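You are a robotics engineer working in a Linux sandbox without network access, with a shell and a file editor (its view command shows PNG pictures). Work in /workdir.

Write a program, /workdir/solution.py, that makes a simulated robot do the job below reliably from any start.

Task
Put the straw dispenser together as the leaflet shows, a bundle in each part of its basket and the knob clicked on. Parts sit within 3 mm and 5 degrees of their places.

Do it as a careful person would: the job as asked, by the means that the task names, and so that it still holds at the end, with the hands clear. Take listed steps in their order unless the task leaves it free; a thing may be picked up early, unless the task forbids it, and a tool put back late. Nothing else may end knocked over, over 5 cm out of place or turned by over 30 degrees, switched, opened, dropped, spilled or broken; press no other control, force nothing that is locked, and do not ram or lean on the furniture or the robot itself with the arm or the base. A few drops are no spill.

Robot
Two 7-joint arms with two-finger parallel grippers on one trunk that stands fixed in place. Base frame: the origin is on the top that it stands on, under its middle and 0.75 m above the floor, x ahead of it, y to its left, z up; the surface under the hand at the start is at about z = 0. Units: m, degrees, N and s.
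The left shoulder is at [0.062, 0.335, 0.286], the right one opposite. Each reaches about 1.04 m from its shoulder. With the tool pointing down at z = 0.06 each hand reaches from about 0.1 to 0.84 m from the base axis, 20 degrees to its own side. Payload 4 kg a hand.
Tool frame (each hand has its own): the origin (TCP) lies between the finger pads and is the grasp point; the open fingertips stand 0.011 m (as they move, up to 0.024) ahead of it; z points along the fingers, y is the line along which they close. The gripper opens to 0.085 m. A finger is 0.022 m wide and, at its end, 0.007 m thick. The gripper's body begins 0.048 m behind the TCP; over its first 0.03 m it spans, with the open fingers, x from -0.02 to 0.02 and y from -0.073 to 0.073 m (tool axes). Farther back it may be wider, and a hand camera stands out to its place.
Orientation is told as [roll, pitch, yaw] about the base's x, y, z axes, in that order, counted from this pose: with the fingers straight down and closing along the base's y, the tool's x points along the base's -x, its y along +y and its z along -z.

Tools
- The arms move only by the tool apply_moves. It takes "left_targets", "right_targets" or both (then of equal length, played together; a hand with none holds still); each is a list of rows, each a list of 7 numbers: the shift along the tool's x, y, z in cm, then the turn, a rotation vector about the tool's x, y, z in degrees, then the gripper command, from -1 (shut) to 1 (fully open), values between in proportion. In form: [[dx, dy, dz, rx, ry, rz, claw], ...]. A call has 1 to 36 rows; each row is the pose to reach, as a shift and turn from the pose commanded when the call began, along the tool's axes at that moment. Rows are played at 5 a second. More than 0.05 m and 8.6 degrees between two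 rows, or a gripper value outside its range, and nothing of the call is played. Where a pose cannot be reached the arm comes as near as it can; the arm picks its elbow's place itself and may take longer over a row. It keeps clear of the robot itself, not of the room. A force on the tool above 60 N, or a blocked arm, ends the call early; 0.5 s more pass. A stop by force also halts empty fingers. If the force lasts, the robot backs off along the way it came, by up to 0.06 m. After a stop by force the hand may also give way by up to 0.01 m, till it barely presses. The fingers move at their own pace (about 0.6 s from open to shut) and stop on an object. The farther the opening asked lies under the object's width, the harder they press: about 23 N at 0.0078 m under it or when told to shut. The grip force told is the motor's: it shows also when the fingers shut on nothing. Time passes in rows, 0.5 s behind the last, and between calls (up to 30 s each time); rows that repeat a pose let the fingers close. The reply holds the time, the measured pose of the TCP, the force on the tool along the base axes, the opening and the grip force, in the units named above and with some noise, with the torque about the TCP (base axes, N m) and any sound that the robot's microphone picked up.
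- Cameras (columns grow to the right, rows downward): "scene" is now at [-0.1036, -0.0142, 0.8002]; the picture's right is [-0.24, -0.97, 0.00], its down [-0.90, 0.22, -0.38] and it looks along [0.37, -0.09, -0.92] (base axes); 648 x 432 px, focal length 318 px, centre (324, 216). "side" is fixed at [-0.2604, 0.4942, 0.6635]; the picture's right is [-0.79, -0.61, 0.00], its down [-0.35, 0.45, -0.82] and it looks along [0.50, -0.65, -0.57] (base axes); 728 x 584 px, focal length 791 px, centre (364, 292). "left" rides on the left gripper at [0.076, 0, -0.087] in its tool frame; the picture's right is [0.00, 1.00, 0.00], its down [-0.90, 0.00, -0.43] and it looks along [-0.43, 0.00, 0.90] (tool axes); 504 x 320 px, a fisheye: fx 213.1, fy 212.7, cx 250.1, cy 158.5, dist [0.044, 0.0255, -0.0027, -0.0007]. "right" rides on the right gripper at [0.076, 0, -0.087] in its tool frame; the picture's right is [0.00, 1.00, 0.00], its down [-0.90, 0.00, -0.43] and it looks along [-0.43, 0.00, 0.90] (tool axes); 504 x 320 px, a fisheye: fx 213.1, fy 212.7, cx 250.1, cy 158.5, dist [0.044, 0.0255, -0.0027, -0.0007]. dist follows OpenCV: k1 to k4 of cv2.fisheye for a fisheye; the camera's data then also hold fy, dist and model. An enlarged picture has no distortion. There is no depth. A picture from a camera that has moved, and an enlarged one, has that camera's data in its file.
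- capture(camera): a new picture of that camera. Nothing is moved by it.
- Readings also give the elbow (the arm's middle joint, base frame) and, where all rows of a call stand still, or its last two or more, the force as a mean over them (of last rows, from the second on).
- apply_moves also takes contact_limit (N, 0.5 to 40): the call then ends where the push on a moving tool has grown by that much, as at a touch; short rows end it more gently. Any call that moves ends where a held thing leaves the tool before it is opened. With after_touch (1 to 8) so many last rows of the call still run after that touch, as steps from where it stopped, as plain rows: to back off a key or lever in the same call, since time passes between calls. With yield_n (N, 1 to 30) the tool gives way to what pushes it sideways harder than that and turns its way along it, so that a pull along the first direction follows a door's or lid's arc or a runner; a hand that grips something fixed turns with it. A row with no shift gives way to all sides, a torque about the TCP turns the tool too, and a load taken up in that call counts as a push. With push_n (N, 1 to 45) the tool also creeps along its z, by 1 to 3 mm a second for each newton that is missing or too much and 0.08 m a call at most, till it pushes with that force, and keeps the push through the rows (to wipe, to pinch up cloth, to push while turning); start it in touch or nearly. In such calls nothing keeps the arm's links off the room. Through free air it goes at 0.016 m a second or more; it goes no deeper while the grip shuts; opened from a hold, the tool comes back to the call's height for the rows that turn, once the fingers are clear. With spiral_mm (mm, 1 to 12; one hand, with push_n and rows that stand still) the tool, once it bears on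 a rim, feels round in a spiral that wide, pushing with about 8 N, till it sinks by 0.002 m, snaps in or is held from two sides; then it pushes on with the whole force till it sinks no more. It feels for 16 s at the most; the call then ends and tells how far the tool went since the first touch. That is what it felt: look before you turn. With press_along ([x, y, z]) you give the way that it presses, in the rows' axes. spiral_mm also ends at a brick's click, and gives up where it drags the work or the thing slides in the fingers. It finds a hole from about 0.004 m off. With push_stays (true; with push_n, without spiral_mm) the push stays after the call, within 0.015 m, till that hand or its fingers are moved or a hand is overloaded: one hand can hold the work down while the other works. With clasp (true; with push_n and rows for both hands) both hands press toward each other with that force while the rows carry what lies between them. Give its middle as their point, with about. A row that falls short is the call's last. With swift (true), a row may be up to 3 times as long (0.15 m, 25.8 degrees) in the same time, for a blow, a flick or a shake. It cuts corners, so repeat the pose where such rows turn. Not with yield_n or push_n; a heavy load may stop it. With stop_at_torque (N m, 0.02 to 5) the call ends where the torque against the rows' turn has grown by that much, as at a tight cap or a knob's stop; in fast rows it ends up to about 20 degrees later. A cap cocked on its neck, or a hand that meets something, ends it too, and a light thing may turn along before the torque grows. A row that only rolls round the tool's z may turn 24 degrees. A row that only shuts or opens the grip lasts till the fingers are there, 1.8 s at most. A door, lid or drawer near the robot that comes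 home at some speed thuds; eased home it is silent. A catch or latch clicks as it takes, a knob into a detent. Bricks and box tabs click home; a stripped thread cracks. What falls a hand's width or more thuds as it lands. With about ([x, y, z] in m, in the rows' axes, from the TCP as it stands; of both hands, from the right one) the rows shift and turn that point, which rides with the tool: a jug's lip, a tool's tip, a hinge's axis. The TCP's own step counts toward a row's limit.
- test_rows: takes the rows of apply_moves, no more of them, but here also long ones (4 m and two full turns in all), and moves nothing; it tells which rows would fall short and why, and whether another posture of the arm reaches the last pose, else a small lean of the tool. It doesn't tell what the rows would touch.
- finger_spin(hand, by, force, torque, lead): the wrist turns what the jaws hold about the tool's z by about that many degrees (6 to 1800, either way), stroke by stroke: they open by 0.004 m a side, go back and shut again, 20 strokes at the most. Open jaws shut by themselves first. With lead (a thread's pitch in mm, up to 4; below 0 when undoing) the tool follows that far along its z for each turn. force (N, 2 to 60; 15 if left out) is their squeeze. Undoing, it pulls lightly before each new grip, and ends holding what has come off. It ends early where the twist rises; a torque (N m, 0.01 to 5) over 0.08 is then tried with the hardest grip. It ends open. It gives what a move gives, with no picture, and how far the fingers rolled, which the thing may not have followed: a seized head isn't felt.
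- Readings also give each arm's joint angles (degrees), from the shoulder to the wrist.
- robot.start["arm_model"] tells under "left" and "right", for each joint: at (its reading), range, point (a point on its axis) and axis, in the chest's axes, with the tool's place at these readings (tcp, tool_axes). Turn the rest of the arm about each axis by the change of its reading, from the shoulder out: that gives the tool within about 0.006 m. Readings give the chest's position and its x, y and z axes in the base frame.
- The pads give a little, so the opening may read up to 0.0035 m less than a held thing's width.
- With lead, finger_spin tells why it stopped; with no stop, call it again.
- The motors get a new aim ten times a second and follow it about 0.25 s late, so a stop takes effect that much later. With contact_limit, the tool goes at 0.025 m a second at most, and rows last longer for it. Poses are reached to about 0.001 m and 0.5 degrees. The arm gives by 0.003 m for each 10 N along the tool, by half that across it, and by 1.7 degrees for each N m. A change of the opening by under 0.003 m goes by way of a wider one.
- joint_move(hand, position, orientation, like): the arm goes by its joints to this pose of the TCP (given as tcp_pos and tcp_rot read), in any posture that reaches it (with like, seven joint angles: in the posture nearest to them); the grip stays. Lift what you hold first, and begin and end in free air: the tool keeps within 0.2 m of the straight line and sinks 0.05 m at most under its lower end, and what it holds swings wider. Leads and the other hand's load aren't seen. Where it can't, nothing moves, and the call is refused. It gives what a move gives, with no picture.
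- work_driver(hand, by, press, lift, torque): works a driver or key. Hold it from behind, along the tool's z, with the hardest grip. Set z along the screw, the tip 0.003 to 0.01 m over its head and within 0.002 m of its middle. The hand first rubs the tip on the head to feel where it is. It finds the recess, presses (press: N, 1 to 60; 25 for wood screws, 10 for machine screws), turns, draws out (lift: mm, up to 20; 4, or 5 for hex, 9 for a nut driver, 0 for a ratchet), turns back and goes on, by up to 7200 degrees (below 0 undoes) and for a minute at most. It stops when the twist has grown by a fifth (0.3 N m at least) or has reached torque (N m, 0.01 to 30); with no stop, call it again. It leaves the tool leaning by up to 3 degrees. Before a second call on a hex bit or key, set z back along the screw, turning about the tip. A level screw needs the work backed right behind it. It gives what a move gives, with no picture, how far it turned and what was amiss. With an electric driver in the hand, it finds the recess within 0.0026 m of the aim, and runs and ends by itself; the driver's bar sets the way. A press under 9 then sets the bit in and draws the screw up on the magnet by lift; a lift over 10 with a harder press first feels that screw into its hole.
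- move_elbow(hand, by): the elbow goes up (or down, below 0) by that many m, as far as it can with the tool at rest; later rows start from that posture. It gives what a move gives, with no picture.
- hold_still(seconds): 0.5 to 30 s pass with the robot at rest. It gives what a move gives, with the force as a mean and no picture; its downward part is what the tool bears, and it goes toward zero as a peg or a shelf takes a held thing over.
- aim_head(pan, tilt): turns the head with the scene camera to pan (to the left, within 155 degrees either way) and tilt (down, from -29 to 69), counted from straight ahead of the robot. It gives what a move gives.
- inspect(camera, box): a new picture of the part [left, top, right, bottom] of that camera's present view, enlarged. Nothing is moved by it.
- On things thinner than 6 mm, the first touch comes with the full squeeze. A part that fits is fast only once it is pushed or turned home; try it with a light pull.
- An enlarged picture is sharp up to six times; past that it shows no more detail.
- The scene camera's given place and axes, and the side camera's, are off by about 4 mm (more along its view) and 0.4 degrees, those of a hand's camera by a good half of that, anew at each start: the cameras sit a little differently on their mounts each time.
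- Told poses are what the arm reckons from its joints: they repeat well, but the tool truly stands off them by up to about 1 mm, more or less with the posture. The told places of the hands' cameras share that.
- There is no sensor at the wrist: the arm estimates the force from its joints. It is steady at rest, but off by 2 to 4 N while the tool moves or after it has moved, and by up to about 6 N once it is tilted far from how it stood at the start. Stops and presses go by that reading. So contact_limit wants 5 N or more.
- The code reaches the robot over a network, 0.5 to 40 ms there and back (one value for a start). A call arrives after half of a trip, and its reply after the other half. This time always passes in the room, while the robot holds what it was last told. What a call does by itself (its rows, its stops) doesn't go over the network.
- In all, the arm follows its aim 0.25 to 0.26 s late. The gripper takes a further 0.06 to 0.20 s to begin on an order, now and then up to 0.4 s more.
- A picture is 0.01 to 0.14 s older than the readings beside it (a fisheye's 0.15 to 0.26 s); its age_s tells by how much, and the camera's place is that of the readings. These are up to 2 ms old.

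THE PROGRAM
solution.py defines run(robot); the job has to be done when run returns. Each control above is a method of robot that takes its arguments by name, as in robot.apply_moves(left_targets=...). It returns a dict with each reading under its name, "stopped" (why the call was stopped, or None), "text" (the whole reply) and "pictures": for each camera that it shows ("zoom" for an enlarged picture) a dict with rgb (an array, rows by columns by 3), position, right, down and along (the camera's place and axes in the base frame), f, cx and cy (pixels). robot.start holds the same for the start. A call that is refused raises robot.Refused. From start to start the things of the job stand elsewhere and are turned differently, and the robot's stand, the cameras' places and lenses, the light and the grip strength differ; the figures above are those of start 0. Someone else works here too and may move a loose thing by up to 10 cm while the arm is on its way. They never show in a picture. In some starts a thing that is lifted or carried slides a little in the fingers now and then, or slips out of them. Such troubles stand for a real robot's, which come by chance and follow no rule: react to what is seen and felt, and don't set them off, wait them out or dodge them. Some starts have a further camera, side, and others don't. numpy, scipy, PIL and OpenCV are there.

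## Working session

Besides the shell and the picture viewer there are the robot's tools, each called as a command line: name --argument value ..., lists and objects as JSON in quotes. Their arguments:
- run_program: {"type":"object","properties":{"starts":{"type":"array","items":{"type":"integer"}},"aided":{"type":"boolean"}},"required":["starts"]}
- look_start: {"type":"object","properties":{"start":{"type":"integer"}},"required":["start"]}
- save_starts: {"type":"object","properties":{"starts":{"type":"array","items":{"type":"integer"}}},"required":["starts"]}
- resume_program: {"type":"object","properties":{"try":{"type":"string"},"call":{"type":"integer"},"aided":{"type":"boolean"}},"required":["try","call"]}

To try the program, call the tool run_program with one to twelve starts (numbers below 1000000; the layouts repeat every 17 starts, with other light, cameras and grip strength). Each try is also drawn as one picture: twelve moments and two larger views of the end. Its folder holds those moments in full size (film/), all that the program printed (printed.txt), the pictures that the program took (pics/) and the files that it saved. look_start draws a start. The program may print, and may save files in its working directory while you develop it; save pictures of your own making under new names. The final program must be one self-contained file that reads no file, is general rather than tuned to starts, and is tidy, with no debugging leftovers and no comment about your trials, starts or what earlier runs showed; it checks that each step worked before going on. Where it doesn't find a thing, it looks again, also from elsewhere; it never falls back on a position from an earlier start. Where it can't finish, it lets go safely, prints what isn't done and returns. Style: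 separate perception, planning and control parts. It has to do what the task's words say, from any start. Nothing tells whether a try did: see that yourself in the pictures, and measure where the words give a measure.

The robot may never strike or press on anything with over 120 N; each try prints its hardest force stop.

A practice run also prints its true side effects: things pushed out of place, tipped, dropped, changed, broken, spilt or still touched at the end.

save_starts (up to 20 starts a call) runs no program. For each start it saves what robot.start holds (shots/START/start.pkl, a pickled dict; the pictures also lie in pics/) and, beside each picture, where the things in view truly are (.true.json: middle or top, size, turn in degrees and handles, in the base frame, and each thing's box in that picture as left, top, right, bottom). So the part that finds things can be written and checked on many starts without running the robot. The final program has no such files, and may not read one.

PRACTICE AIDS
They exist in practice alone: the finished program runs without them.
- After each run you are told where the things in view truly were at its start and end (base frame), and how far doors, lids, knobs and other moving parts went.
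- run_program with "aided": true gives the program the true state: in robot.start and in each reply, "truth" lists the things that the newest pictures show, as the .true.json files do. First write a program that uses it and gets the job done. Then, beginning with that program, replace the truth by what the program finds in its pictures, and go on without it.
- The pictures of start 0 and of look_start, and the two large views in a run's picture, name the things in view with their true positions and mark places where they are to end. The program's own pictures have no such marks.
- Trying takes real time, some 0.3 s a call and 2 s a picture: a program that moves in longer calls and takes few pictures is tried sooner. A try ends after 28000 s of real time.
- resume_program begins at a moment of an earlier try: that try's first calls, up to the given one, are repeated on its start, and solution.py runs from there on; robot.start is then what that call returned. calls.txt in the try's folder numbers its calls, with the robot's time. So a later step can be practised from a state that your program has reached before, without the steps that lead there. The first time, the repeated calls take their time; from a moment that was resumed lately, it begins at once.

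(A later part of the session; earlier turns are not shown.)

```bash
cd /workdir && cat build.sh && wc -l src/*.py && ls runs | tail -20 && cat dev/debug.py
```

```text
#!/bin/sh
# ./build.sh [debug]: solution.py from src/*.py
cd /workdir; cat src/*.py > solution.py; [ "$1" = debug ] && cat dev/debug.py >> solution.py; python3 -c "import ast;ast.parse(open('solution.py').read())" && wc -l solution.py
    61 src/00_head.py
   207 src/10_view.py
   151 src/20_shape.py
   326 src/30_find.py
   519 src/40_plan.py
   167 src/50_control.py
   477 src/60_job.py
  1908 total
021_start1
021_start10
021_start12
021_start13
021_start16
021_start4
021_start5
021_start9
022_start35
022_start36
022_start37
022_start38
022_start39
022_start41
022_start43
022_start44
022_start45
022_start46
022_start48
022_start49


# ---- development hooks (not part of the final file)
import pickle, time, traceback, functools
CAP = 1800; DROP = 0; DRAG = 0; LOG = open('log.txt', 'w'); DUMP = []; T0 = time.process_time(); W0 = time.time(); COST = {}; STATE = {'truth': {}, 'time': 0, 'calls': 0}
def log(*a):
    LOG.write('%4.0f %3d %3.0f %4.0f ' % (STATE['time'], STATE['calls'], time.process_time() - T0, time.time() - W0) + ' '.join(str(x) for x in a) + '\n'); LOG.flush()
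_print = print
def print(*a):
    _print(*a); log('PRINT', *a)
mm = lambda v: '[' + ' '.join('%.1f' % (x * 1000) for x in v) + ']'
NAMES = {FOOT: 'foot', JAR: 'jar', BASKET: 'basket', BUNDLE: 'bundle', LID: 'lid', KNOB: 'knob', JAR_RIM: 'rim'}
def told(shape, place):
    n = NAMES.get(shape, '?'); m = shape.middle(place); s = '%s %s tilt %.1f' % (n, mm(m), angle_between(place.axis, UP))
    T = [t for t in STATE['truth'] if t['name'].endswith('jar' if n == 'rim' else n)]
    if T:
        t = min(T, key=lambda t: np.linalg.norm(m - t['centre'])); s += ' (err %s tilt %s)' % (mm(m - t['centre']), t['tilt'])
    return s
class Spy:
    def __init__(self, robot): self.__dict__.update(r=robot, start=robot.start, Refused=robot.Refused)
    def __getattr__(self, name):
        f = getattr(self.r, name)
        def call(**k):
            STATE['calls'] += 1
            if STATE['time'] > CAP: raise RuntimeError('debug cap')
            w = time.time()
            if name == 'apply_moves' and STATE.pop('drop', None):
                key = [n for n in k if n.endswith('_targets')][0]; rows = k[key][:1 + int(RNG.uniform() * len(k[key]))]
                r = f(**{key: rows + [rows[-1][:6] + [min(2 * (STATE['w'] + 0.006) / 0.085 - 1, 1)]] * 3}); log('INJECTED drop at', mm(r[key[:-8] + '_tcp_pos']))
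                k = {key: [[0, 0, 0, 0, 0, 0, -1]] * 4}
            try: r = f(**k)
            except self.Refused as e: log('REFUSED', name, str(e)[:200]); raise
            c = COST.setdefault(name, [0, 0]); c[0] += 1; c[1] += time.time() - w
            STATE['time'] = r.get('time', STATE['time'])
            if r.get('truth'): STATE['truth'] = r['truth']
            ex = [l for l in r['text'].split('\n') if not l.startswith(('left_', 'right_', 'chest', 'head', 'time', 'left joints allow', 'right joints allow'))]
            if name == 'test_rows':
                if 'would fall short' in r['text']: log('   test', r['text'][:260].replace('\n', ' '))
            elif name in ('apply_moves', 'joint_move') and (ex or r['stopped'] or 'contact_limit' in k or name == 'joint_move'):
                h = k.get('hand') or ('left' if 'left_targets' in k else 'right')
                log('   ', name[:5], h[0], mm(r[h + '_tcp_pos']), 'F', r[h + '_contact_force'], 'w %.1f' % (r[h + '_gripper_width'] * 1000), 'q', [round(q) for q in r[h + '_joint angles']], ' '.join(ex).replace('the force on the tool changed by as much as was asked', 'touch')[:90])
            if name == 'apply_moves':
                h = 'left' if 'left_targets' in k else 'right'; R = Reach(h)
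                ax = Rotation.from_euler('xyz', r[h + '_tcp_rot'], degrees=True).as_matrix() @ FINGERS_DOWN
                off = np.array(r[h + '_elbow']) - R.shoulder - R.links(np.array(r[h + '_tcp_pos']), ax[:, 2])[0]
                if off[2] < -0.07: log('ELBOW off', h, mm(off), r[h + '_elbow'])
                if np.linalg.norm(r[h + '_contact_force']) > 9: log('FORCE', h, r[h + '_contact_force'], mm(r[h + '_tcp_pos']))
            if name == 'move_elbow': log('    elbow by %.2f' % k['by'], r[k['hand'] + '_elbow'], [round(q) for q in r[k['hand'] + '_joint angles']], ' '.join(ex)[:100])
            return r
        return call
def raw(v): return dict(camera=v.camera, jpg=cv2.imencode('.png', v.rgb)[1], focal=v.focal, centre=v.centre, origin=v.origin, axes=v.axes)
def hook(owner, name, after):
    f = owner[name] if isinstance(owner, dict) else getattr(owner, name)
    @functools.wraps(f)
    def g(*a, **k):
        r = f(*a, **k); after(r, *a, **k); return r
    if isinstance(owner, dict): owner[name] = g
    else: setattr(owner, name, g)
G = globals()
def keep(tag, shape, views, **k): DUMP.append(dict(tag=tag, shape=NAMES.get(shape), views=[raw(v) for v in views], truth=STATE['truth'], call=STATE['calls'], **{n: tuple(v) if isinstance(v, tuple) else v for n, v in k.items()}))
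def _pin(r, shape, tilts, views, place): log('pin', told(shape, r[0]), '%.2f' % r[1], len(views)); keep('pin', shape, views, guess=place, place=r[0], score=r[1])
def _held(r, shape, view, guess, tool):
    log('held', told(shape, r[0]), '%.2f' % r[1], 'moved', mm((r[0].base - guess.base) @ tool.axes), '%.1f' % angle_between(r[0].axis, guess.axis)); keep('held', shape, [view], guess=guess, tool=tool, place=r[0], score=r[1])
def _stock(r, job, views):
    keep('survey', None, views)
    for s, p in job.room.solids(): log('survey', told(s, p), '%.2f' % likeness(s, views, s.middle(p)[None], p.axis[None], 0.8 * MM)[0])
def _plan(r, job, part):
    if r is None: return log('plan', part.name, 'NONE')
    log('plan', part.name, r.hand, 'direct' if r.direct else 'staged', 'tilt %.0f twist %.0f slant %.0f' % (angle_between(r.grasp.axes[:, 2], -UP), job.planner.reach[r.hand].twist(r.grasp), angle_between(r.grasp.axes[:, 2], -r.place.axis)), 'cost %.2f' % job.planner.grasp_cost(part, r.grasp), 'to', mm(r.delivery.point))
_fit = fit; DEPTH = [0]
def fit(shape, views, place, *a, **k):
    import sys
    r = _fit(shape, views, place, *a, **k); who = sys._getframe(1).f_code.co_name
    if who in ('pick', 'sight_dispenser', 'check', 'dispenser_is_there') and k.get('finest') != MM:
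        log(who, told(shape, r[0]), '%.2f' % r[1], 'moved', mm(r[0].base - place.base)); keep(who, shape, views, guess=place, place=r[0], score=r[1])
    return r
hook(G, 'find_stuck', lambda r, s, *a: log('stuck', told(s, r[0]), '%.2f' % r[1])); hook(Job, 'drag', lambda r, job, part: log('DRAGGED', r, told(part.shape, part.place))); hook(G, 'pin_down', _pin); hook(G, 'find_held', _held); hook(Job, 'take_stock', _stock); hook(Job, 'choose', _plan)
hook(G, 'divider_azimuth', lambda r, *a: log('dividers %.0f %.2f' % r, [(t['yaw'] + 90) % 120 for t in STATE['truth'] if t['name'].endswith('basket')]))
hook(G, 'find_straw_ends', lambda r, v, g: r[1] > 0.33 and log('ends', mm(r[0] - g), '%.2f' % r[1]))
hook(Job, 'check', lambda r, job, arm, part, least: log('CHECK', part.name, r))
hook(Arm, 'grip', lambda r, arm, part: log('grip', part.name, '%.1f' % (arm.width * 1000)))
_cruise = Arm.cruise; DROPPED = set()
def cruise(arm, route):
    if DROP and arm.part is not None and arm.part.name not in DROPPED and arm.part.name[:6] + arm.part.name[7:] not in ('bundle1', 'bundle3')[int(RNG.integers(2)):]:
        DROPPED.add(arm.part.name); cut = int(RNG.uniform(0, 0.95) * len(route))
        if cut > 1: _cruise(arm, route[:cut])
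        STATE['drop'] = True; STATE['w'] = arm.part.width; arm.follow(route[cut:cut + 2])
    return _cruise(arm, route)
Arm.cruise = cruise
_examine = Job.examine; FORCED = set()
def examine(job, part):
    _examine(job, part)
    if DRAG and part.shape.skin(part.place)[:, 2].max() < 0.075 and part.name not in FORCED and (part.left_at is not None or RNG.uniform() < 0.3):
        FORCED.add(part.name); part.cornered = True
Job.examine = examine
def run(robot):
    G['RNG'] = np.random.default_rng(int(np.asarray(robot.start['pictures']['scene']['rgb']).sum()))
    try: Job(Spy(robot)).run()
    except Exception: log(traceback.format_exc()); _print(traceback.format_exc()[-700:])
    finally: pickle.dump(DUMP, open('dump.pkl', 'wb')); log('END', {k: (v[0], round(v[1])) for k, v in COST.items()})
```

```bash
cd /workdir && cat dev/show.sh; grep -n -i "knob" runs/022_start35/log.txt | cut -c1-220; ls runs/022_start35
```

```text
#!/bin/sh
# brief view of logs: dev/show.sh runs/015*
for d in "$@"; do echo "== $d"; grep -E "PRINT|END|Traceback|Error|REFUSED|plan |ELBOW" $d/log.txt | cut -c1-150; done
12:  73  41  35  286 survey knob [447.6 155.2 10.6] tilt 2.8 (err [0.6 0.2 -1.4] tilt 0) 0.63
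82: 351 224  55  757 survey knob [447.8 155.4 11.2] tilt 4.7 (err [0.8 0.4 -0.8] tilt 0) 0.64
137: 527 348  68 1097 pin knob [447.6 156.2 9.8] tilt 0.0 (err [0.6 1.2 -2.2] tilt 0) 0.72 2
138: 527 349  69 1100 plan knob right direct tilt 15 twist -56 slant 15 cost 0.01 to [299.6 -246.8 183.9]
141: 541 355  69 1120 pick knob [447.3 156.1 11.3] tilt 0.0 (err [0.3 1.1 -0.7] tilt 0) 0.84 moved [-0.3 -0.0 -0.0]
143: 550 361  69 1134 PRINT knob: the fingers closed to 0 mm, which is not its width.
151: 606 393  73 1225 survey knob [503.2 128.8 8.8] tilt 4.6 (err [1.2 0.8 -3.2] tilt 0) 0.44
152: 614 399  74 1237 pin knob [501.5 129.0 10.4] tilt 0.0 (err [-0.5 1.0 -1.6] tilt 0) 0.55 2
154: 626 402  79 1257 plan knob left direct tilt 15 twist 121 slant 15 cost 2.12 to [306.3 -237.0 183.9]
158: 647 413  79 1285 pick knob [502.0 127.5 11.6] tilt 0.0 (err [0.0 -0.5 -0.4] tilt 0) 0.81 moved [0.5 -1.6 0.3]
160: 656 419  79 1296 grip knob 23.9
161: 658 421  79 1302 held knob [509.3 140.2 69.7] tilt 0.1 (err [0.3 -0.8 -0.3] tilt 0) 0.77 moved [0.0 -0.5 0.5] 0.0
164: 668 428  80 1325 held knob [301.7 -242.5 195.4] tilt 0.2 (err [-0.3 -0.5 -0.6] tilt 0) 0.74 moved [-0.1 0.1 -0.2] 0.0
166: 681 440  80 1349 pin knob [301.2 -243.1 163.1] tilt 0.0 (err [0.2 -0.1 -0.9] tilt 0) 0.84 2
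167: 681 440  80 1349 CHECK knob True
calls.txt
dump.pkl
film
film.png
log.txt
pics
printed.txt
solution.py
```

```bash
cd /workdir && cat src/00_head.py src/10_view.py src/20_shape.py
```

```text
"""Puts the straw dispenser together: jar into foot, basket into jar, three bundles, lid, knob.

The file has four parts. PERCEPTION fits models of the parts to the edges in pictures and maps what
else stands about. PLANNING picks hands, grasps and free paths. CONTROL drives the arms and cameras.
THE JOB strings these together, checks each step and repeats it where it did not work.
Lengths are in metres and angles in degrees, unless a name says otherwise.
"""
import copy
import heapq
from collections import namedtuple
from contextlib import suppress
from dataclasses import dataclass, field
from functools import cached_property, lru_cache, partial
from itertools import dropwhile, groupby, islice, product

import cv2
import numpy as np
from scipy import ndimage
from scipy.optimize import least_squares
from scipy.spatial.transform import Rotation

MM = 0.001
UP = np.array([0.0, 0.0, 1.0])
HANDS = ('left', 'right')

Place = namedtuple('Place', 'base axis')    # of a part: the middle of its underside, and its own "up"
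Pose = namedtuple('Pose', 'point axes')     # of a tool: the TCP, and its x, y and z as columns


def unit(v):
    return v / np.maximum(np.linalg.norm(v, axis=-1, keepdims=True), 1e-12)


def turn(rotation_vector):
    return Rotation.from_rotvec(rotation_vector, degrees=True).as_matrix()


def angle_between(a, b):
    return np.degrees(np.arccos(np.clip(np.dot(a, b), -1.0, 1.0)))


def heading(azimuth, tilt=90.0):
    """The unit vector that leans by tilt from the vertical toward the azimuth."""
    a, t = np.radians([azimuth, tilt])
    return np.array([np.sin(t) * np.cos(a), np.sin(t) * np.sin(a), np.cos(t)])


def axes_around(axis):
    """Right-handed axes, as columns, of which the last is the given one."""
    x = unit(np.cross([0.0, 1.0, 0.0] if abs(axis[1]) < 0.9 else [1.0, 0.0, 0.0], axis))
    return np.column_stack([x, np.cross(axis, x), axis])


def grid(*ranges):
    return np.stack(np.meshgrid(*ranges, indexing='ij'), axis=-1).reshape(-1, len(ranges))


def apart(a, b):
    """The distance between two points as seen from above."""
    return float(np.hypot(a[0] - b[0], a[1] - b[1]))


# =====================================================================================================
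# PERCEPTION
# =====================================================================================================

WORK_AREA = ((-0.08, 0.54), (-0.48, 0.48))      # where the parts are looked for: x and y
CAMERA_ON_TOOL = np.array([0.076, 0.0, -0.087])
CAMERA_AXES_ON_TOOL = np.array([[0.0, 1.0, 0.0], [-0.9036, 0.0, -0.4285], [-0.4285, 0.0, 0.9036]])

ABOVE_FINGERS = 0.11        # a hand camera's picture shows no finger above this slope below its axis


class View:
    """An undistorted picture with its camera. The mount error is a shift and a turn in camera axes."""

    def __init__(self, camera, picture, mount_error=np.zeros(6)):
        self.camera = camera
        self.rgb = np.asarray(picture['rgb'])
        self.focal = float(picture['f'])
        self.centre = np.array([picture['cx'], picture['cy']], float) - 0.5
        self.told_origin = np.asarray(picture['position'], float)
        self.told_axes = Rotation.from_matrix([picture[k] for k in ('right', 'down', 'along')]).as_matrix()
        self.correct(mount_error)
        self.edge_fields = {}

    def correct(self, mount_error):
        self.origin = self.told_origin + mount_error[:3] @ self.told_axes
        self.axes = turn(mount_error[3:]) @ self.told_axes

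    def shifted(self, shift):
        other = copy.copy(self)
        other.origin = self.origin + shift
        return other

    def pixels(self, points):
        local = (points - self.origin) @ self.axes.T
        return self.centre + self.focal * local[..., :2] / np.maximum(local[..., 2:], 1e-3)

    def on_level(self, pixels, height=0.0):
        """Where the rays through these pixels meet a level plane."""
        slopes = (pixels - self.centre) / self.focal
        rays = np.concatenate([slopes, np.ones_like(slopes[..., :1])], axis=-1) @ self.axes
        return self.origin + rays * (height - self.origin[2]) / np.minimum(rays[..., 2:], -1e-3)

    def shows(self, points, above_fingers=False, margin=0.005):
        pixels = self.pixels(points)
        rows, columns = self.rgb.shape[:2]
        if above_fingers and self.camera in HANDS:
            rows = min(rows, self.centre[1] + ABOVE_FINGERS * self.focal)
        return np.all(np.abs(pixels / [columns, rows] - 0.5) < 0.5 - margin, axis=-1)

    def support(self, points, tangents, channel, blur):
        """For rows of points, how well the picture has an edge along each tangent, and which are in view."""
        local, along = (points - np.float32(self.origin)) @ np.float32(self.axes.T), tangents @ np.float32(self.axes.T)
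        depth = np.maximum(local[..., 2], 1e-3)
        x, y = local[..., 0] / depth, local[..., 1] / depth
        dx, dy = along[..., 0] - x * along[..., 2], along[..., 1] - y * along[..., 2]
        columns, rows = x * self.focal + float(self.centre[0]), y * self.focal + float(self.centre[1])
        field = self.edge_field(channel, blur * self.focal / float(depth[:, 0].mean()))
        edge = cv2.remap(field, columns, rows, cv2.INTER_LINEAR)
        seen = (columns > 0) & (rows > 0) & (columns < field.shape[1] - 1) & (rows < field.shape[0] - 1)
        return (edge[..., 0] * (dy * dy - dx * dx) - edge[..., 1] * 2 * dx * dy) / (dx * dx + dy * dy + 1e-9), seen

    def sample(self, image, points):
        """The values of an image of this view's size at a two-dimensional array of points."""
        return cv2.remap(image, self.pixels(points).astype(np.float32), None, cv2.INTER_LINEAR)

    def red(self):
        red, green, blue = cv2.split(cv2.GaussianBlur(self.rgb.astype(np.float32), (0, 0), 0.8))
        return red - 2 * green + blue > 0.1 * (red + green + blue + 30)

    def edge_field(self, channel, blur):
        """Edges, blurred by so many pixels, as (cos, sin) of twice their normal's angle: 1 on a clear edge."""
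        level = int(round(2 * np.log2(max(blur, 1.0))))
        if (channel, level) not in self.edge_fields:
            sigma = 2 ** (level / 2)
            if channel == 'red':
                field = doubled_gradient(np.float32(self.red())[..., None], sigma)
                field /= np.sqrt(np.linalg.norm(field, axis=2, keepdims=True)) + 1e-9
            else:
                field = cv2.GaussianBlur(self.thin_edges, (0, 0), sigma)
            field *= np.float32(2.5 * sigma)
            self.edge_fields[channel, level] = field / np.maximum(1, np.linalg.norm(field, axis=2, keepdims=True))
        return self.edge_fields[channel, level]

    @cached_property
    def thin_edges(self):
        """Edges one pixel wide. All that stand out from the picture's grain count alike."""
        field = doubled_gradient(self.rgb.astype(np.float32), 1.2)
        energy = np.linalg.norm(field, axis=2) + 1e-9
        normal = 0.5 * np.arctan2(field[..., 1], field[..., 0])
        rows, columns = np.indices(energy.shape, dtype=np.float32)
        ahead, behind = (cv2.remap(energy, columns + s * np.cos(normal), rows + s * np.sin(normal), cv2.INTER_LINEAR)
                         for s in (1, -1))
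        grain = max(5 * np.percentile(energy[self.rgb.any(axis=2)], 40), 0.2)
        weight = ((energy >= ahead) & (energy > behind)) * energy / (energy ** 2 + grain ** 2)
        return np.float32(field * (weight * np.maximum(np.abs(np.cos(normal)), np.abs(np.sin(normal))))[..., None])


def doubled_gradient(image, sigma):
    """The squared gradient as a vector of twice its angle, so that both senses of an edge are alike."""
    dx, dy = (ndimage.gaussian_filter(image, (sigma, sigma, 0), order=order) for order in ((0, 1, 0), (1, 0, 0)))
    return np.stack([(dx * dx - dy * dy).mean(axis=2), (2 * dx * dy).mean(axis=2)], axis=2)


def stitch(pictures):
    """Joins enlargements that were taken from one place into one picture."""
    focal = float(np.mean([p['f'] for p in pictures]))
    corners = np.array([(np.array([[0, 0], p['rgb'].shape[1::-1]]) - [p['cx'], p['cy']]) / p['f'] for p in pictures])
    low, high = corners[:, 0].min(axis=0) * focal, corners[:, 1].max(axis=0) * focal
    size = tuple(int(v) for v in high - low)
    total, weights = np.zeros(size[::-1] + (3,), np.float32), np.zeros(size[::-1], np.float32)
    for picture, (corner, _) in zip(pictures, corners):
        scale = focal / picture['f']
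        warp = np.column_stack([scale * np.eye(2), corner * focal - low + 0.5 * (scale - 1)])
        inner = np.pad(np.ones(np.subtract(picture['rgb'].shape[:2], 4), np.uint8), 2)
        weight = cv2.warpAffine(cv2.distanceTransform(inner, cv2.DIST_L1, 3) ** 2, warp, size)
        total += cv2.warpAffine(picture['rgb'].astype(np.float32), warp, size, flags=cv2.INTER_CUBIC) * weight[..., None]
        weights += weight
    rgb = np.clip(total / np.maximum(weights, 1e-6)[..., None], 0, 255).astype(np.uint8)
    return dict(pictures[0], rgb=rgb[4:-4, 4:-4], f=focal, cx=-low[0] - 4, cy=-low[1] - 4)


# ---- The counter top: it calibrates the cameras, and shows where there is room ------------------------

def level_grid(step, height=0.0, margin=0.0):
    xs, ys = (np.arange(low - margin, high + margin, step) for low, high in WORK_AREA)
    return grid(xs, ys, [height]).reshape(len(xs), len(ys), 3)


def ground_masks(view):
    """The pixels that look like the counter top, and those that look like the wooden board."""
    smooth = cv2.medianBlur(view.rgb, 5).astype(np.float32) + 4
    points = level_grid(0.01)
    colours = view.sample(smooth, points)[view.shows(points, above_fingers=True)]
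    plain = colours[np.ptp(colours, axis=1) < 0.3 * colours.max(axis=1)]
    if len(plain) < 20:
        return np.zeros(smooth.shape[:2], bool), np.zeros(smooth.shape[:2], bool)
    dark = plain[plain.sum(axis=1) < 1.45 * np.percentile(plain.sum(axis=1), 25)]
    red, green, blue = cv2.split(np.log(smooth / np.median(dark, axis=0)))
    counter = (green < 0.52) & (green > -1.0) & (np.abs(red - green) < 0.14) & (np.abs(blue - green) < 0.17)
    wood = (red - green > 0.14) & (red - green < 0.6) & (green - blue > 0.18) & (green > -0.4)
    return counter, wood


def counter_texture(view, points, step):
    """The grain of the counter at a grid of points, and where this view shows it."""
    def blurred(image, width):
        return cv2.GaussianBlur(image * weight, (0, 0), width / step) / (cv2.GaussianBlur(weight, (0, 0), width / step) + 1e-3)

    grey = cv2.GaussianBlur(np.log(view.rgb.astype(np.float32).mean(axis=2) + 10), (0, 0), 0.8)
    flat = view.sample(grey, points)
    valid = view.shows(points, above_fingers=True) & (view.sample(np.float32(ground_masks(view)[0]), points) > 0.5)
    valid = ndimage.binary_closing(valid, iterations=round(3 * MM / step))
    weight = np.float32(ndimage.binary_erosion(valid, iterations=round(6 * MM / step)))
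    return (blurred(flat, 1.2 * MM) - blurred(flat, 6 * MM)) * weight, weight > 0


def match_texture(first, second, reach, half=20):
    """Cells of the first texture with the places, in cells, where the second has the same grain."""
    both = ndimage.uniform_filter(np.float32(first[1] & second[1]), 2 * half) > 0.9
    edge = half + reach + 1
    for i, j in grid(*(np.arange(edge, n - edge, 30) for n in both.shape)):
        if not both[i, j]:
            continue
        patch = first[0][i - half:i + half + 1, j - half:j + half + 1]
        around = second[0][i - half - reach:i + half + reach + 1, j - half - reach:j + half + reach + 1]
        likeness = cv2.matchTemplate(around, patch, cv2.TM_CCOEFF_NORMED)
        a, b = np.unravel_index(likeness.argmax(), likeness.shape)
        if likeness[a, b] > 0.6 and 0 < min(a, b) and max(a, b) < 2 * reach:
            lines = np.array([likeness[a - 1:a + 2, b], likeness[a, b - 1:b + 2]])
            fine = 0.5 * (lines[:, 0] - lines[:, 2]) / np.minimum(lines @ [1, -2, 1], -1e-6)
            yield (i, j), np.array([i + a, j + b]) - reach + fine


def calibrate(views):
    """Finds how each camera sits on its mount, such that all views agree on the counter's grain."""
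    cameras = sorted({view.camera for view in views})
    spread = np.array([[2.5 * MM] * 3 + [0.25] * 3 if c in HANDS else [5 * MM] * 3 + [0.4] * 3 for c in cameras])
    posture = np.array([0.3 * MM] * 3 + [0.04] * 3)
    corner = np.array([WORK_AREA[0][0], WORK_AREA[1][0]])

    def apply(x):
        mounts = dict(zip(cameras, x[:spread.size].reshape(-1, 6) * spread))
        for view, own in zip(views, x[spread.size:].reshape(-1, 6)):
            view.correct(mounts[view.camera] + own * posture)
        return mounts

    def misfit(x):
        apply(x)
        gaps = np.concatenate([(a.on_level(at_a) - b.on_level(at_b))[:, :2] for a, b, at_a, at_b in pairs]) / MM
        squares = np.sum(gaps ** 2, axis=1, keepdims=True) + 1e-9
        return np.concatenate([(gaps * np.sqrt(np.log1p(squares / 0.3) / squares)).ravel(), x])

    x = np.zeros(spread.size + 6 * len(views))
    for reach in (20, 4):
        textures = [counter_texture(view, level_grid(MM), MM) for view in views]
        pairs = []
        for i, j in zip(*np.triu_indices(len(views), 1)):
            cells = np.array(list(match_texture(textures[i], textures[j], reach)))
            if len(cells):
                points = np.pad(corner + cells * MM, [(0, 0), (0, 0), (0, 1)])
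                pairs.append((views[i], views[j], views[i].pixels(points[:, 0]), views[j].pixels(points[:, 1])))
        if pairs:
            x = least_squares(misfit, x, max_nfev=25, ftol=1e-4).x
    return apply(x)


# ---- The parts: solids of revolution, fitted to the edges in pictures ---------------------------------

class Shape:
    """The profile goes round the section as (radius, height, crease), in mm. The crease tells how well
    that circle shows where it is not on the outline."""
    CELL, RIM, POINTS = 0.25 * MM, 0.03, 160

    def __init__(self, profile, outline=1.0, clear=False, channel='colour', blank=(0, 0)):
        self.corners = np.array(profile, float)[:, :2] * MM
        self.creases = np.array(profile, float)[:, 2]
        self.radius, self.height = self.corners.max(axis=0)
        self.outline, self.clear, self.channel, self.blank = outline, clear, channel, np.array(blank) * MM
        self.detail = (0.7 if channel == 'red' else 0.25) * MM      # how closely the profile suits the real edges
        self.contours = {}
        section = np.zeros(np.int32([self.height + 2 * self.RIM, self.radius + self.RIM] / np.float64(self.CELL)), np.uint8)
        cv2.fillPoly(section, [np.int32(np.round((self.corners + [0, self.RIM]) / self.CELL))], 1)
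        self.distances = self.CELL * (ndimage.distance_transform_edt(1 - section) - ndimage.distance_transform_edt(section))

    def middle(self, place):
        return place.base + 0.5 * self.height * place.axis

    def top(self, place):
        return place.base + self.height * place.axis

    def distance(self, place, points):
        """How far the points lie outside the part, up to about RIM."""
        offsets = points - place.base
        height = offsets @ place.axis
        radius = np.sqrt(np.maximum(np.einsum('...i,...i', offsets, offsets) - height ** 2, 0))
        cells = [np.clip(v / self.CELL + 0.5, 0, n - 1).astype(int)
                 for v, n in zip((height + self.RIM, radius), self.distances.shape)]
        return self.distances[tuple(cells)]

    def resting(self, axis, ground):
        """The height of the part's middle when it rests on level ground with this axis."""
        across = np.sqrt(max(1 - axis[2] ** 2, 0))
        return ground + np.max(self.corners[:, 0] * across - (self.corners[:, 1] - self.height / 2) * axis[2])

    def skin(self, place, step=6 * MM):
        """Points all over the part's surface."""
        rings = [a + (b - a) * s for a, b in zip(self.corners, np.roll(self.corners, -1, axis=0))
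                 for s in np.arange(0, 1, step / max(np.linalg.norm(b - a), step))]
        local = [[r * np.cos(a), r * np.sin(a), z] for r, z in rings
                 for a in np.linspace(0, 2 * np.pi, 1 + int(2 * np.pi * r / step), endpoint=False)]
        return place.base + np.array(local) @ axes_around(place.axis).T

    def contour(self, slant, octave):
        """Points and tangents of the edges seen by a camera in the part's own x-z plane."""
        if (slant, octave) not in self.contours:
            eye = 2.0 ** (octave / 4) * heading(0, slant) + [0, 0, self.height / 2]
            points, tangents, weights = map(np.concatenate, zip(*self.circles(eye), *self.flanks(eye)))
            rays = unit(eye - points)
            weights = weights * np.linalg.norm(np.cross(rays, tangents), axis=1)
            weights[(points[:, 2] > self.blank[0]) & (points[:, 2] < self.blank[1])] = 0
            if not self.clear:
                steps = np.geomspace(0.5 * MM, np.hypot(self.height, 2 * self.radius), 50)[:, None, None]
                hidden = self.distance(Place(np.zeros(3), UP), points + steps * rays).min(axis=0) < -2.5 * self.CELL
                weights[hidden] = 0
            chosen = np.searchsorted(np.cumsum(weights), (np.arange(self.POINTS) + 0.5) / self.POINTS * weights.sum())
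            self.contours[slant, octave] = np.float32([points[chosen], tangents[chosen]])
        return self.contours[slant, octave]

    def circles(self, eye, count=120):
        angles = (np.arange(count) + 0.5) * 2 * np.pi / count
        outward = np.column_stack([np.cos(angles), np.sin(angles), np.zeros(count)])
        sides = self.corners - np.roll(self.corners, 1, axis=0)
        for (radius, height), crease, before, after in zip(self.corners, self.creases, sides, np.roll(sides, -1, axis=0)):
            points = radius * outward + height * UP
            facing = [np.sum((eye - points) * (rise * outward - run * UP), axis=1) > 0 for run, rise in (before, after)]
            weights = np.maximum(crease, self.outline * (facing[0] != facing[1]) * (not self.clear))
            yield points, np.cross(UP, outward), weights * 2 * np.pi * radius / count

    def flanks(self, eye, count=30):
        shares = (np.arange(count)[:, None] + 0.5) / count
        for (r0, z0), (r1, z1) in zip(self.corners, np.roll(self.corners, -1, axis=0)):
            if z1 > z0 and max(r0, r1) > 0:
                cosine = (r0 + (eye[2] - z0) * (r1 - r0) / (z1 - z0)) / max(eye[0], 1e-6)
                for sine in np.sqrt(1 - cosine ** 2) * np.array([1, -1]) if abs(cosine) < 1 else ():
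                    start, end = np.array([[r0 * cosine, r0 * sine, z0], [r1 * cosine, r1 * sine, z1]])
                    yield (start + shares * (end - start), np.tile(unit(end - start), (count, 1)),
                           np.full(count, self.outline * np.linalg.norm(end - start) / count))

    def edges(self, eye, middles, axes, stride=1):
        """The contours for many places at once, in the base frame."""
        toward = eye - middles
        distance = np.linalg.norm(toward, axis=1)
        slants = np.degrees(np.arccos(np.clip(np.sum(toward * axes, axis=1) / distance, -1, 1)))
        keys = np.round(slants / 2).astype(int) * 100 + np.round(4 * np.log2(distance)).astype(int) + 50
        kinds, index = np.unique(keys, return_inverse=True)
        local = np.array([self.contour(2 * (k // 100), k % 100 - 50)[:, ::stride] for k in kinds])[index]
        y = unit(np.cross(axes, toward) + 1e-9)
        frames = np.float32(np.stack([np.cross(y, axes), y, axes], axis=1))
        return np.float32(middles - 0.5 * self.height * axes)[:, None] + local[:, 0] @ frames, local[:, 1] @ frames


def likeness(shape, views, middles, axes, blur, stride=1):
    """For each place, the share of the shape's edges that the views show: 1 at best, about 0 by chance."""
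    total, count = np.zeros(len(middles)), np.zeros(len(middles))
    for view in views:
        near = np.flatnonzero(view.shows(middles, margin=-0.3))
        for batch in np.array_split(near, 1 + len(near) // 4000) if len(near) else ():
            points, tangents = shape.edges(view.origin, middles[batch], axes[batch], stride)
            support, seen = view.support(points, tangents, shape.channel, blur)
            total[batch] += support.mean(axis=1)
            count[batch] += seen.mean(axis=1)
    return total / np.maximum(count, 0.7 * min(len(views), 2))


def climb(score, spread, blurs, samples=80):
    """Seeks the offsets, of about this spread, with the best score, while the blur is made finer."""
    random = np.random.default_rng(0)
    spread = np.asarray(spread, float)
    mean, cover = np.zeros(len(spread)), np.eye(len(spread))
    ranks = np.log(samples / 5 + 0.5) - np.log(np.arange(1, samples // 5 + 1))
    for blur in blurs:
        steps = random.standard_normal((samples // 2, len(spread))) @ np.linalg.cholesky(cover).T
        steps = np.concatenate([steps, -steps])
        best = steps[np.argsort(-score((mean + steps) * spread, blur))[:len(ranks)]]
        mean = mean + ranks @ best / ranks.sum()
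        cover = 0.25 * cover + 0.75 * (best.T * ranks) @ best / ranks.sum() + 1e-9 * np.eye(len(spread))
    return mean * spread, float(score(mean[None] * spread, blurs[-1])[0])


def fit(shape, views, place, shifts, turns=(), blur=2 * MM, finest=0.3 * MM, rounds=14):
    """Shifts and turns a shape about its middle to suit the views. Shifts and turns are vectors that
    give both a freedom and its likely size. Returns the place and its likeness."""
    shifts, turns = np.reshape(shifts, (-1, 3)), np.reshape(turns, (-1, 3))

    def moved(offsets):
        swing = Rotation.from_rotvec(offsets[:, len(shifts):] @ turns, degrees=True)
        return shape.middle(place) + offsets[:, :len(shifts)] @ shifts, swing.apply(place.axis)

    offsets, score = climb(lambda x, b: likeness(shape, views, *moved(x), b, 2 if b > 1.5 * finest else 1),
                           np.ones(len(shifts) + len(turns)), np.maximum(np.geomspace(blur, finest / 2, rounds), finest))
    (middle,), (axis,) = moved(offsets[None])
    return Place(middle - 0.5 * shape.height * axis, axis), score


FOOT = Shape([(0, 0, 0), (50, 0, 0.2), (50, 8, 1), (30.5, 22, 1), (28.5, 20, 0.3), (28.5, 8, 0.5), (0, 8, 0)],
             outline=0.25)
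JAR = Shape([(0, 0, 0), (28, 0, 0.5), (28, 118, 1), (25.8, 118, 1), (25, 116, 0), (25, 4, 1), (0, 4, 0)], clear=True)
BASKET = Shape([(0, 0, 0), (24.5, 0, 0.1), (24.5, 36, 1), (23, 36, 1), (23, 2, 0), (3, 2, 0), (3, 150.5, 0),
                (1.8, 152, 1), (0, 152, 0)], outline=0.6)
BUNDLE = Shape([(0, 0, 0), (7.9, 0, 0), (7.9, 39, 1), (7.9, 63, 1), (7.9, 102, 0), (0, 102, 0)],
               channel='red', blank=(39.1, 62.9))
LID = Shape([(3.6, 0, 1), (24.5, 0, 0.3), (24.5, 6, 0), (28, 6, 0.2), (28, 14, 1), (18, 19.5, 0), (3.6, 21.7, 2)],
            outline=0.3)
KNOB = Shape([(0, 12, 0), (3, 12, 0), (3, 2, 0), (4.5, 0, 1), (8.8, 0, 1), (12, 4, 0.1), (12, 16.2, 0.1), (9, 22, 1),
              (0, 22.7, 0)])
JAR_RIM = Shape([(28, 0, 0), (28, 2, 1), (25.8, 2, 1), (25, 0, 0)], outline=0, clear=True)
```

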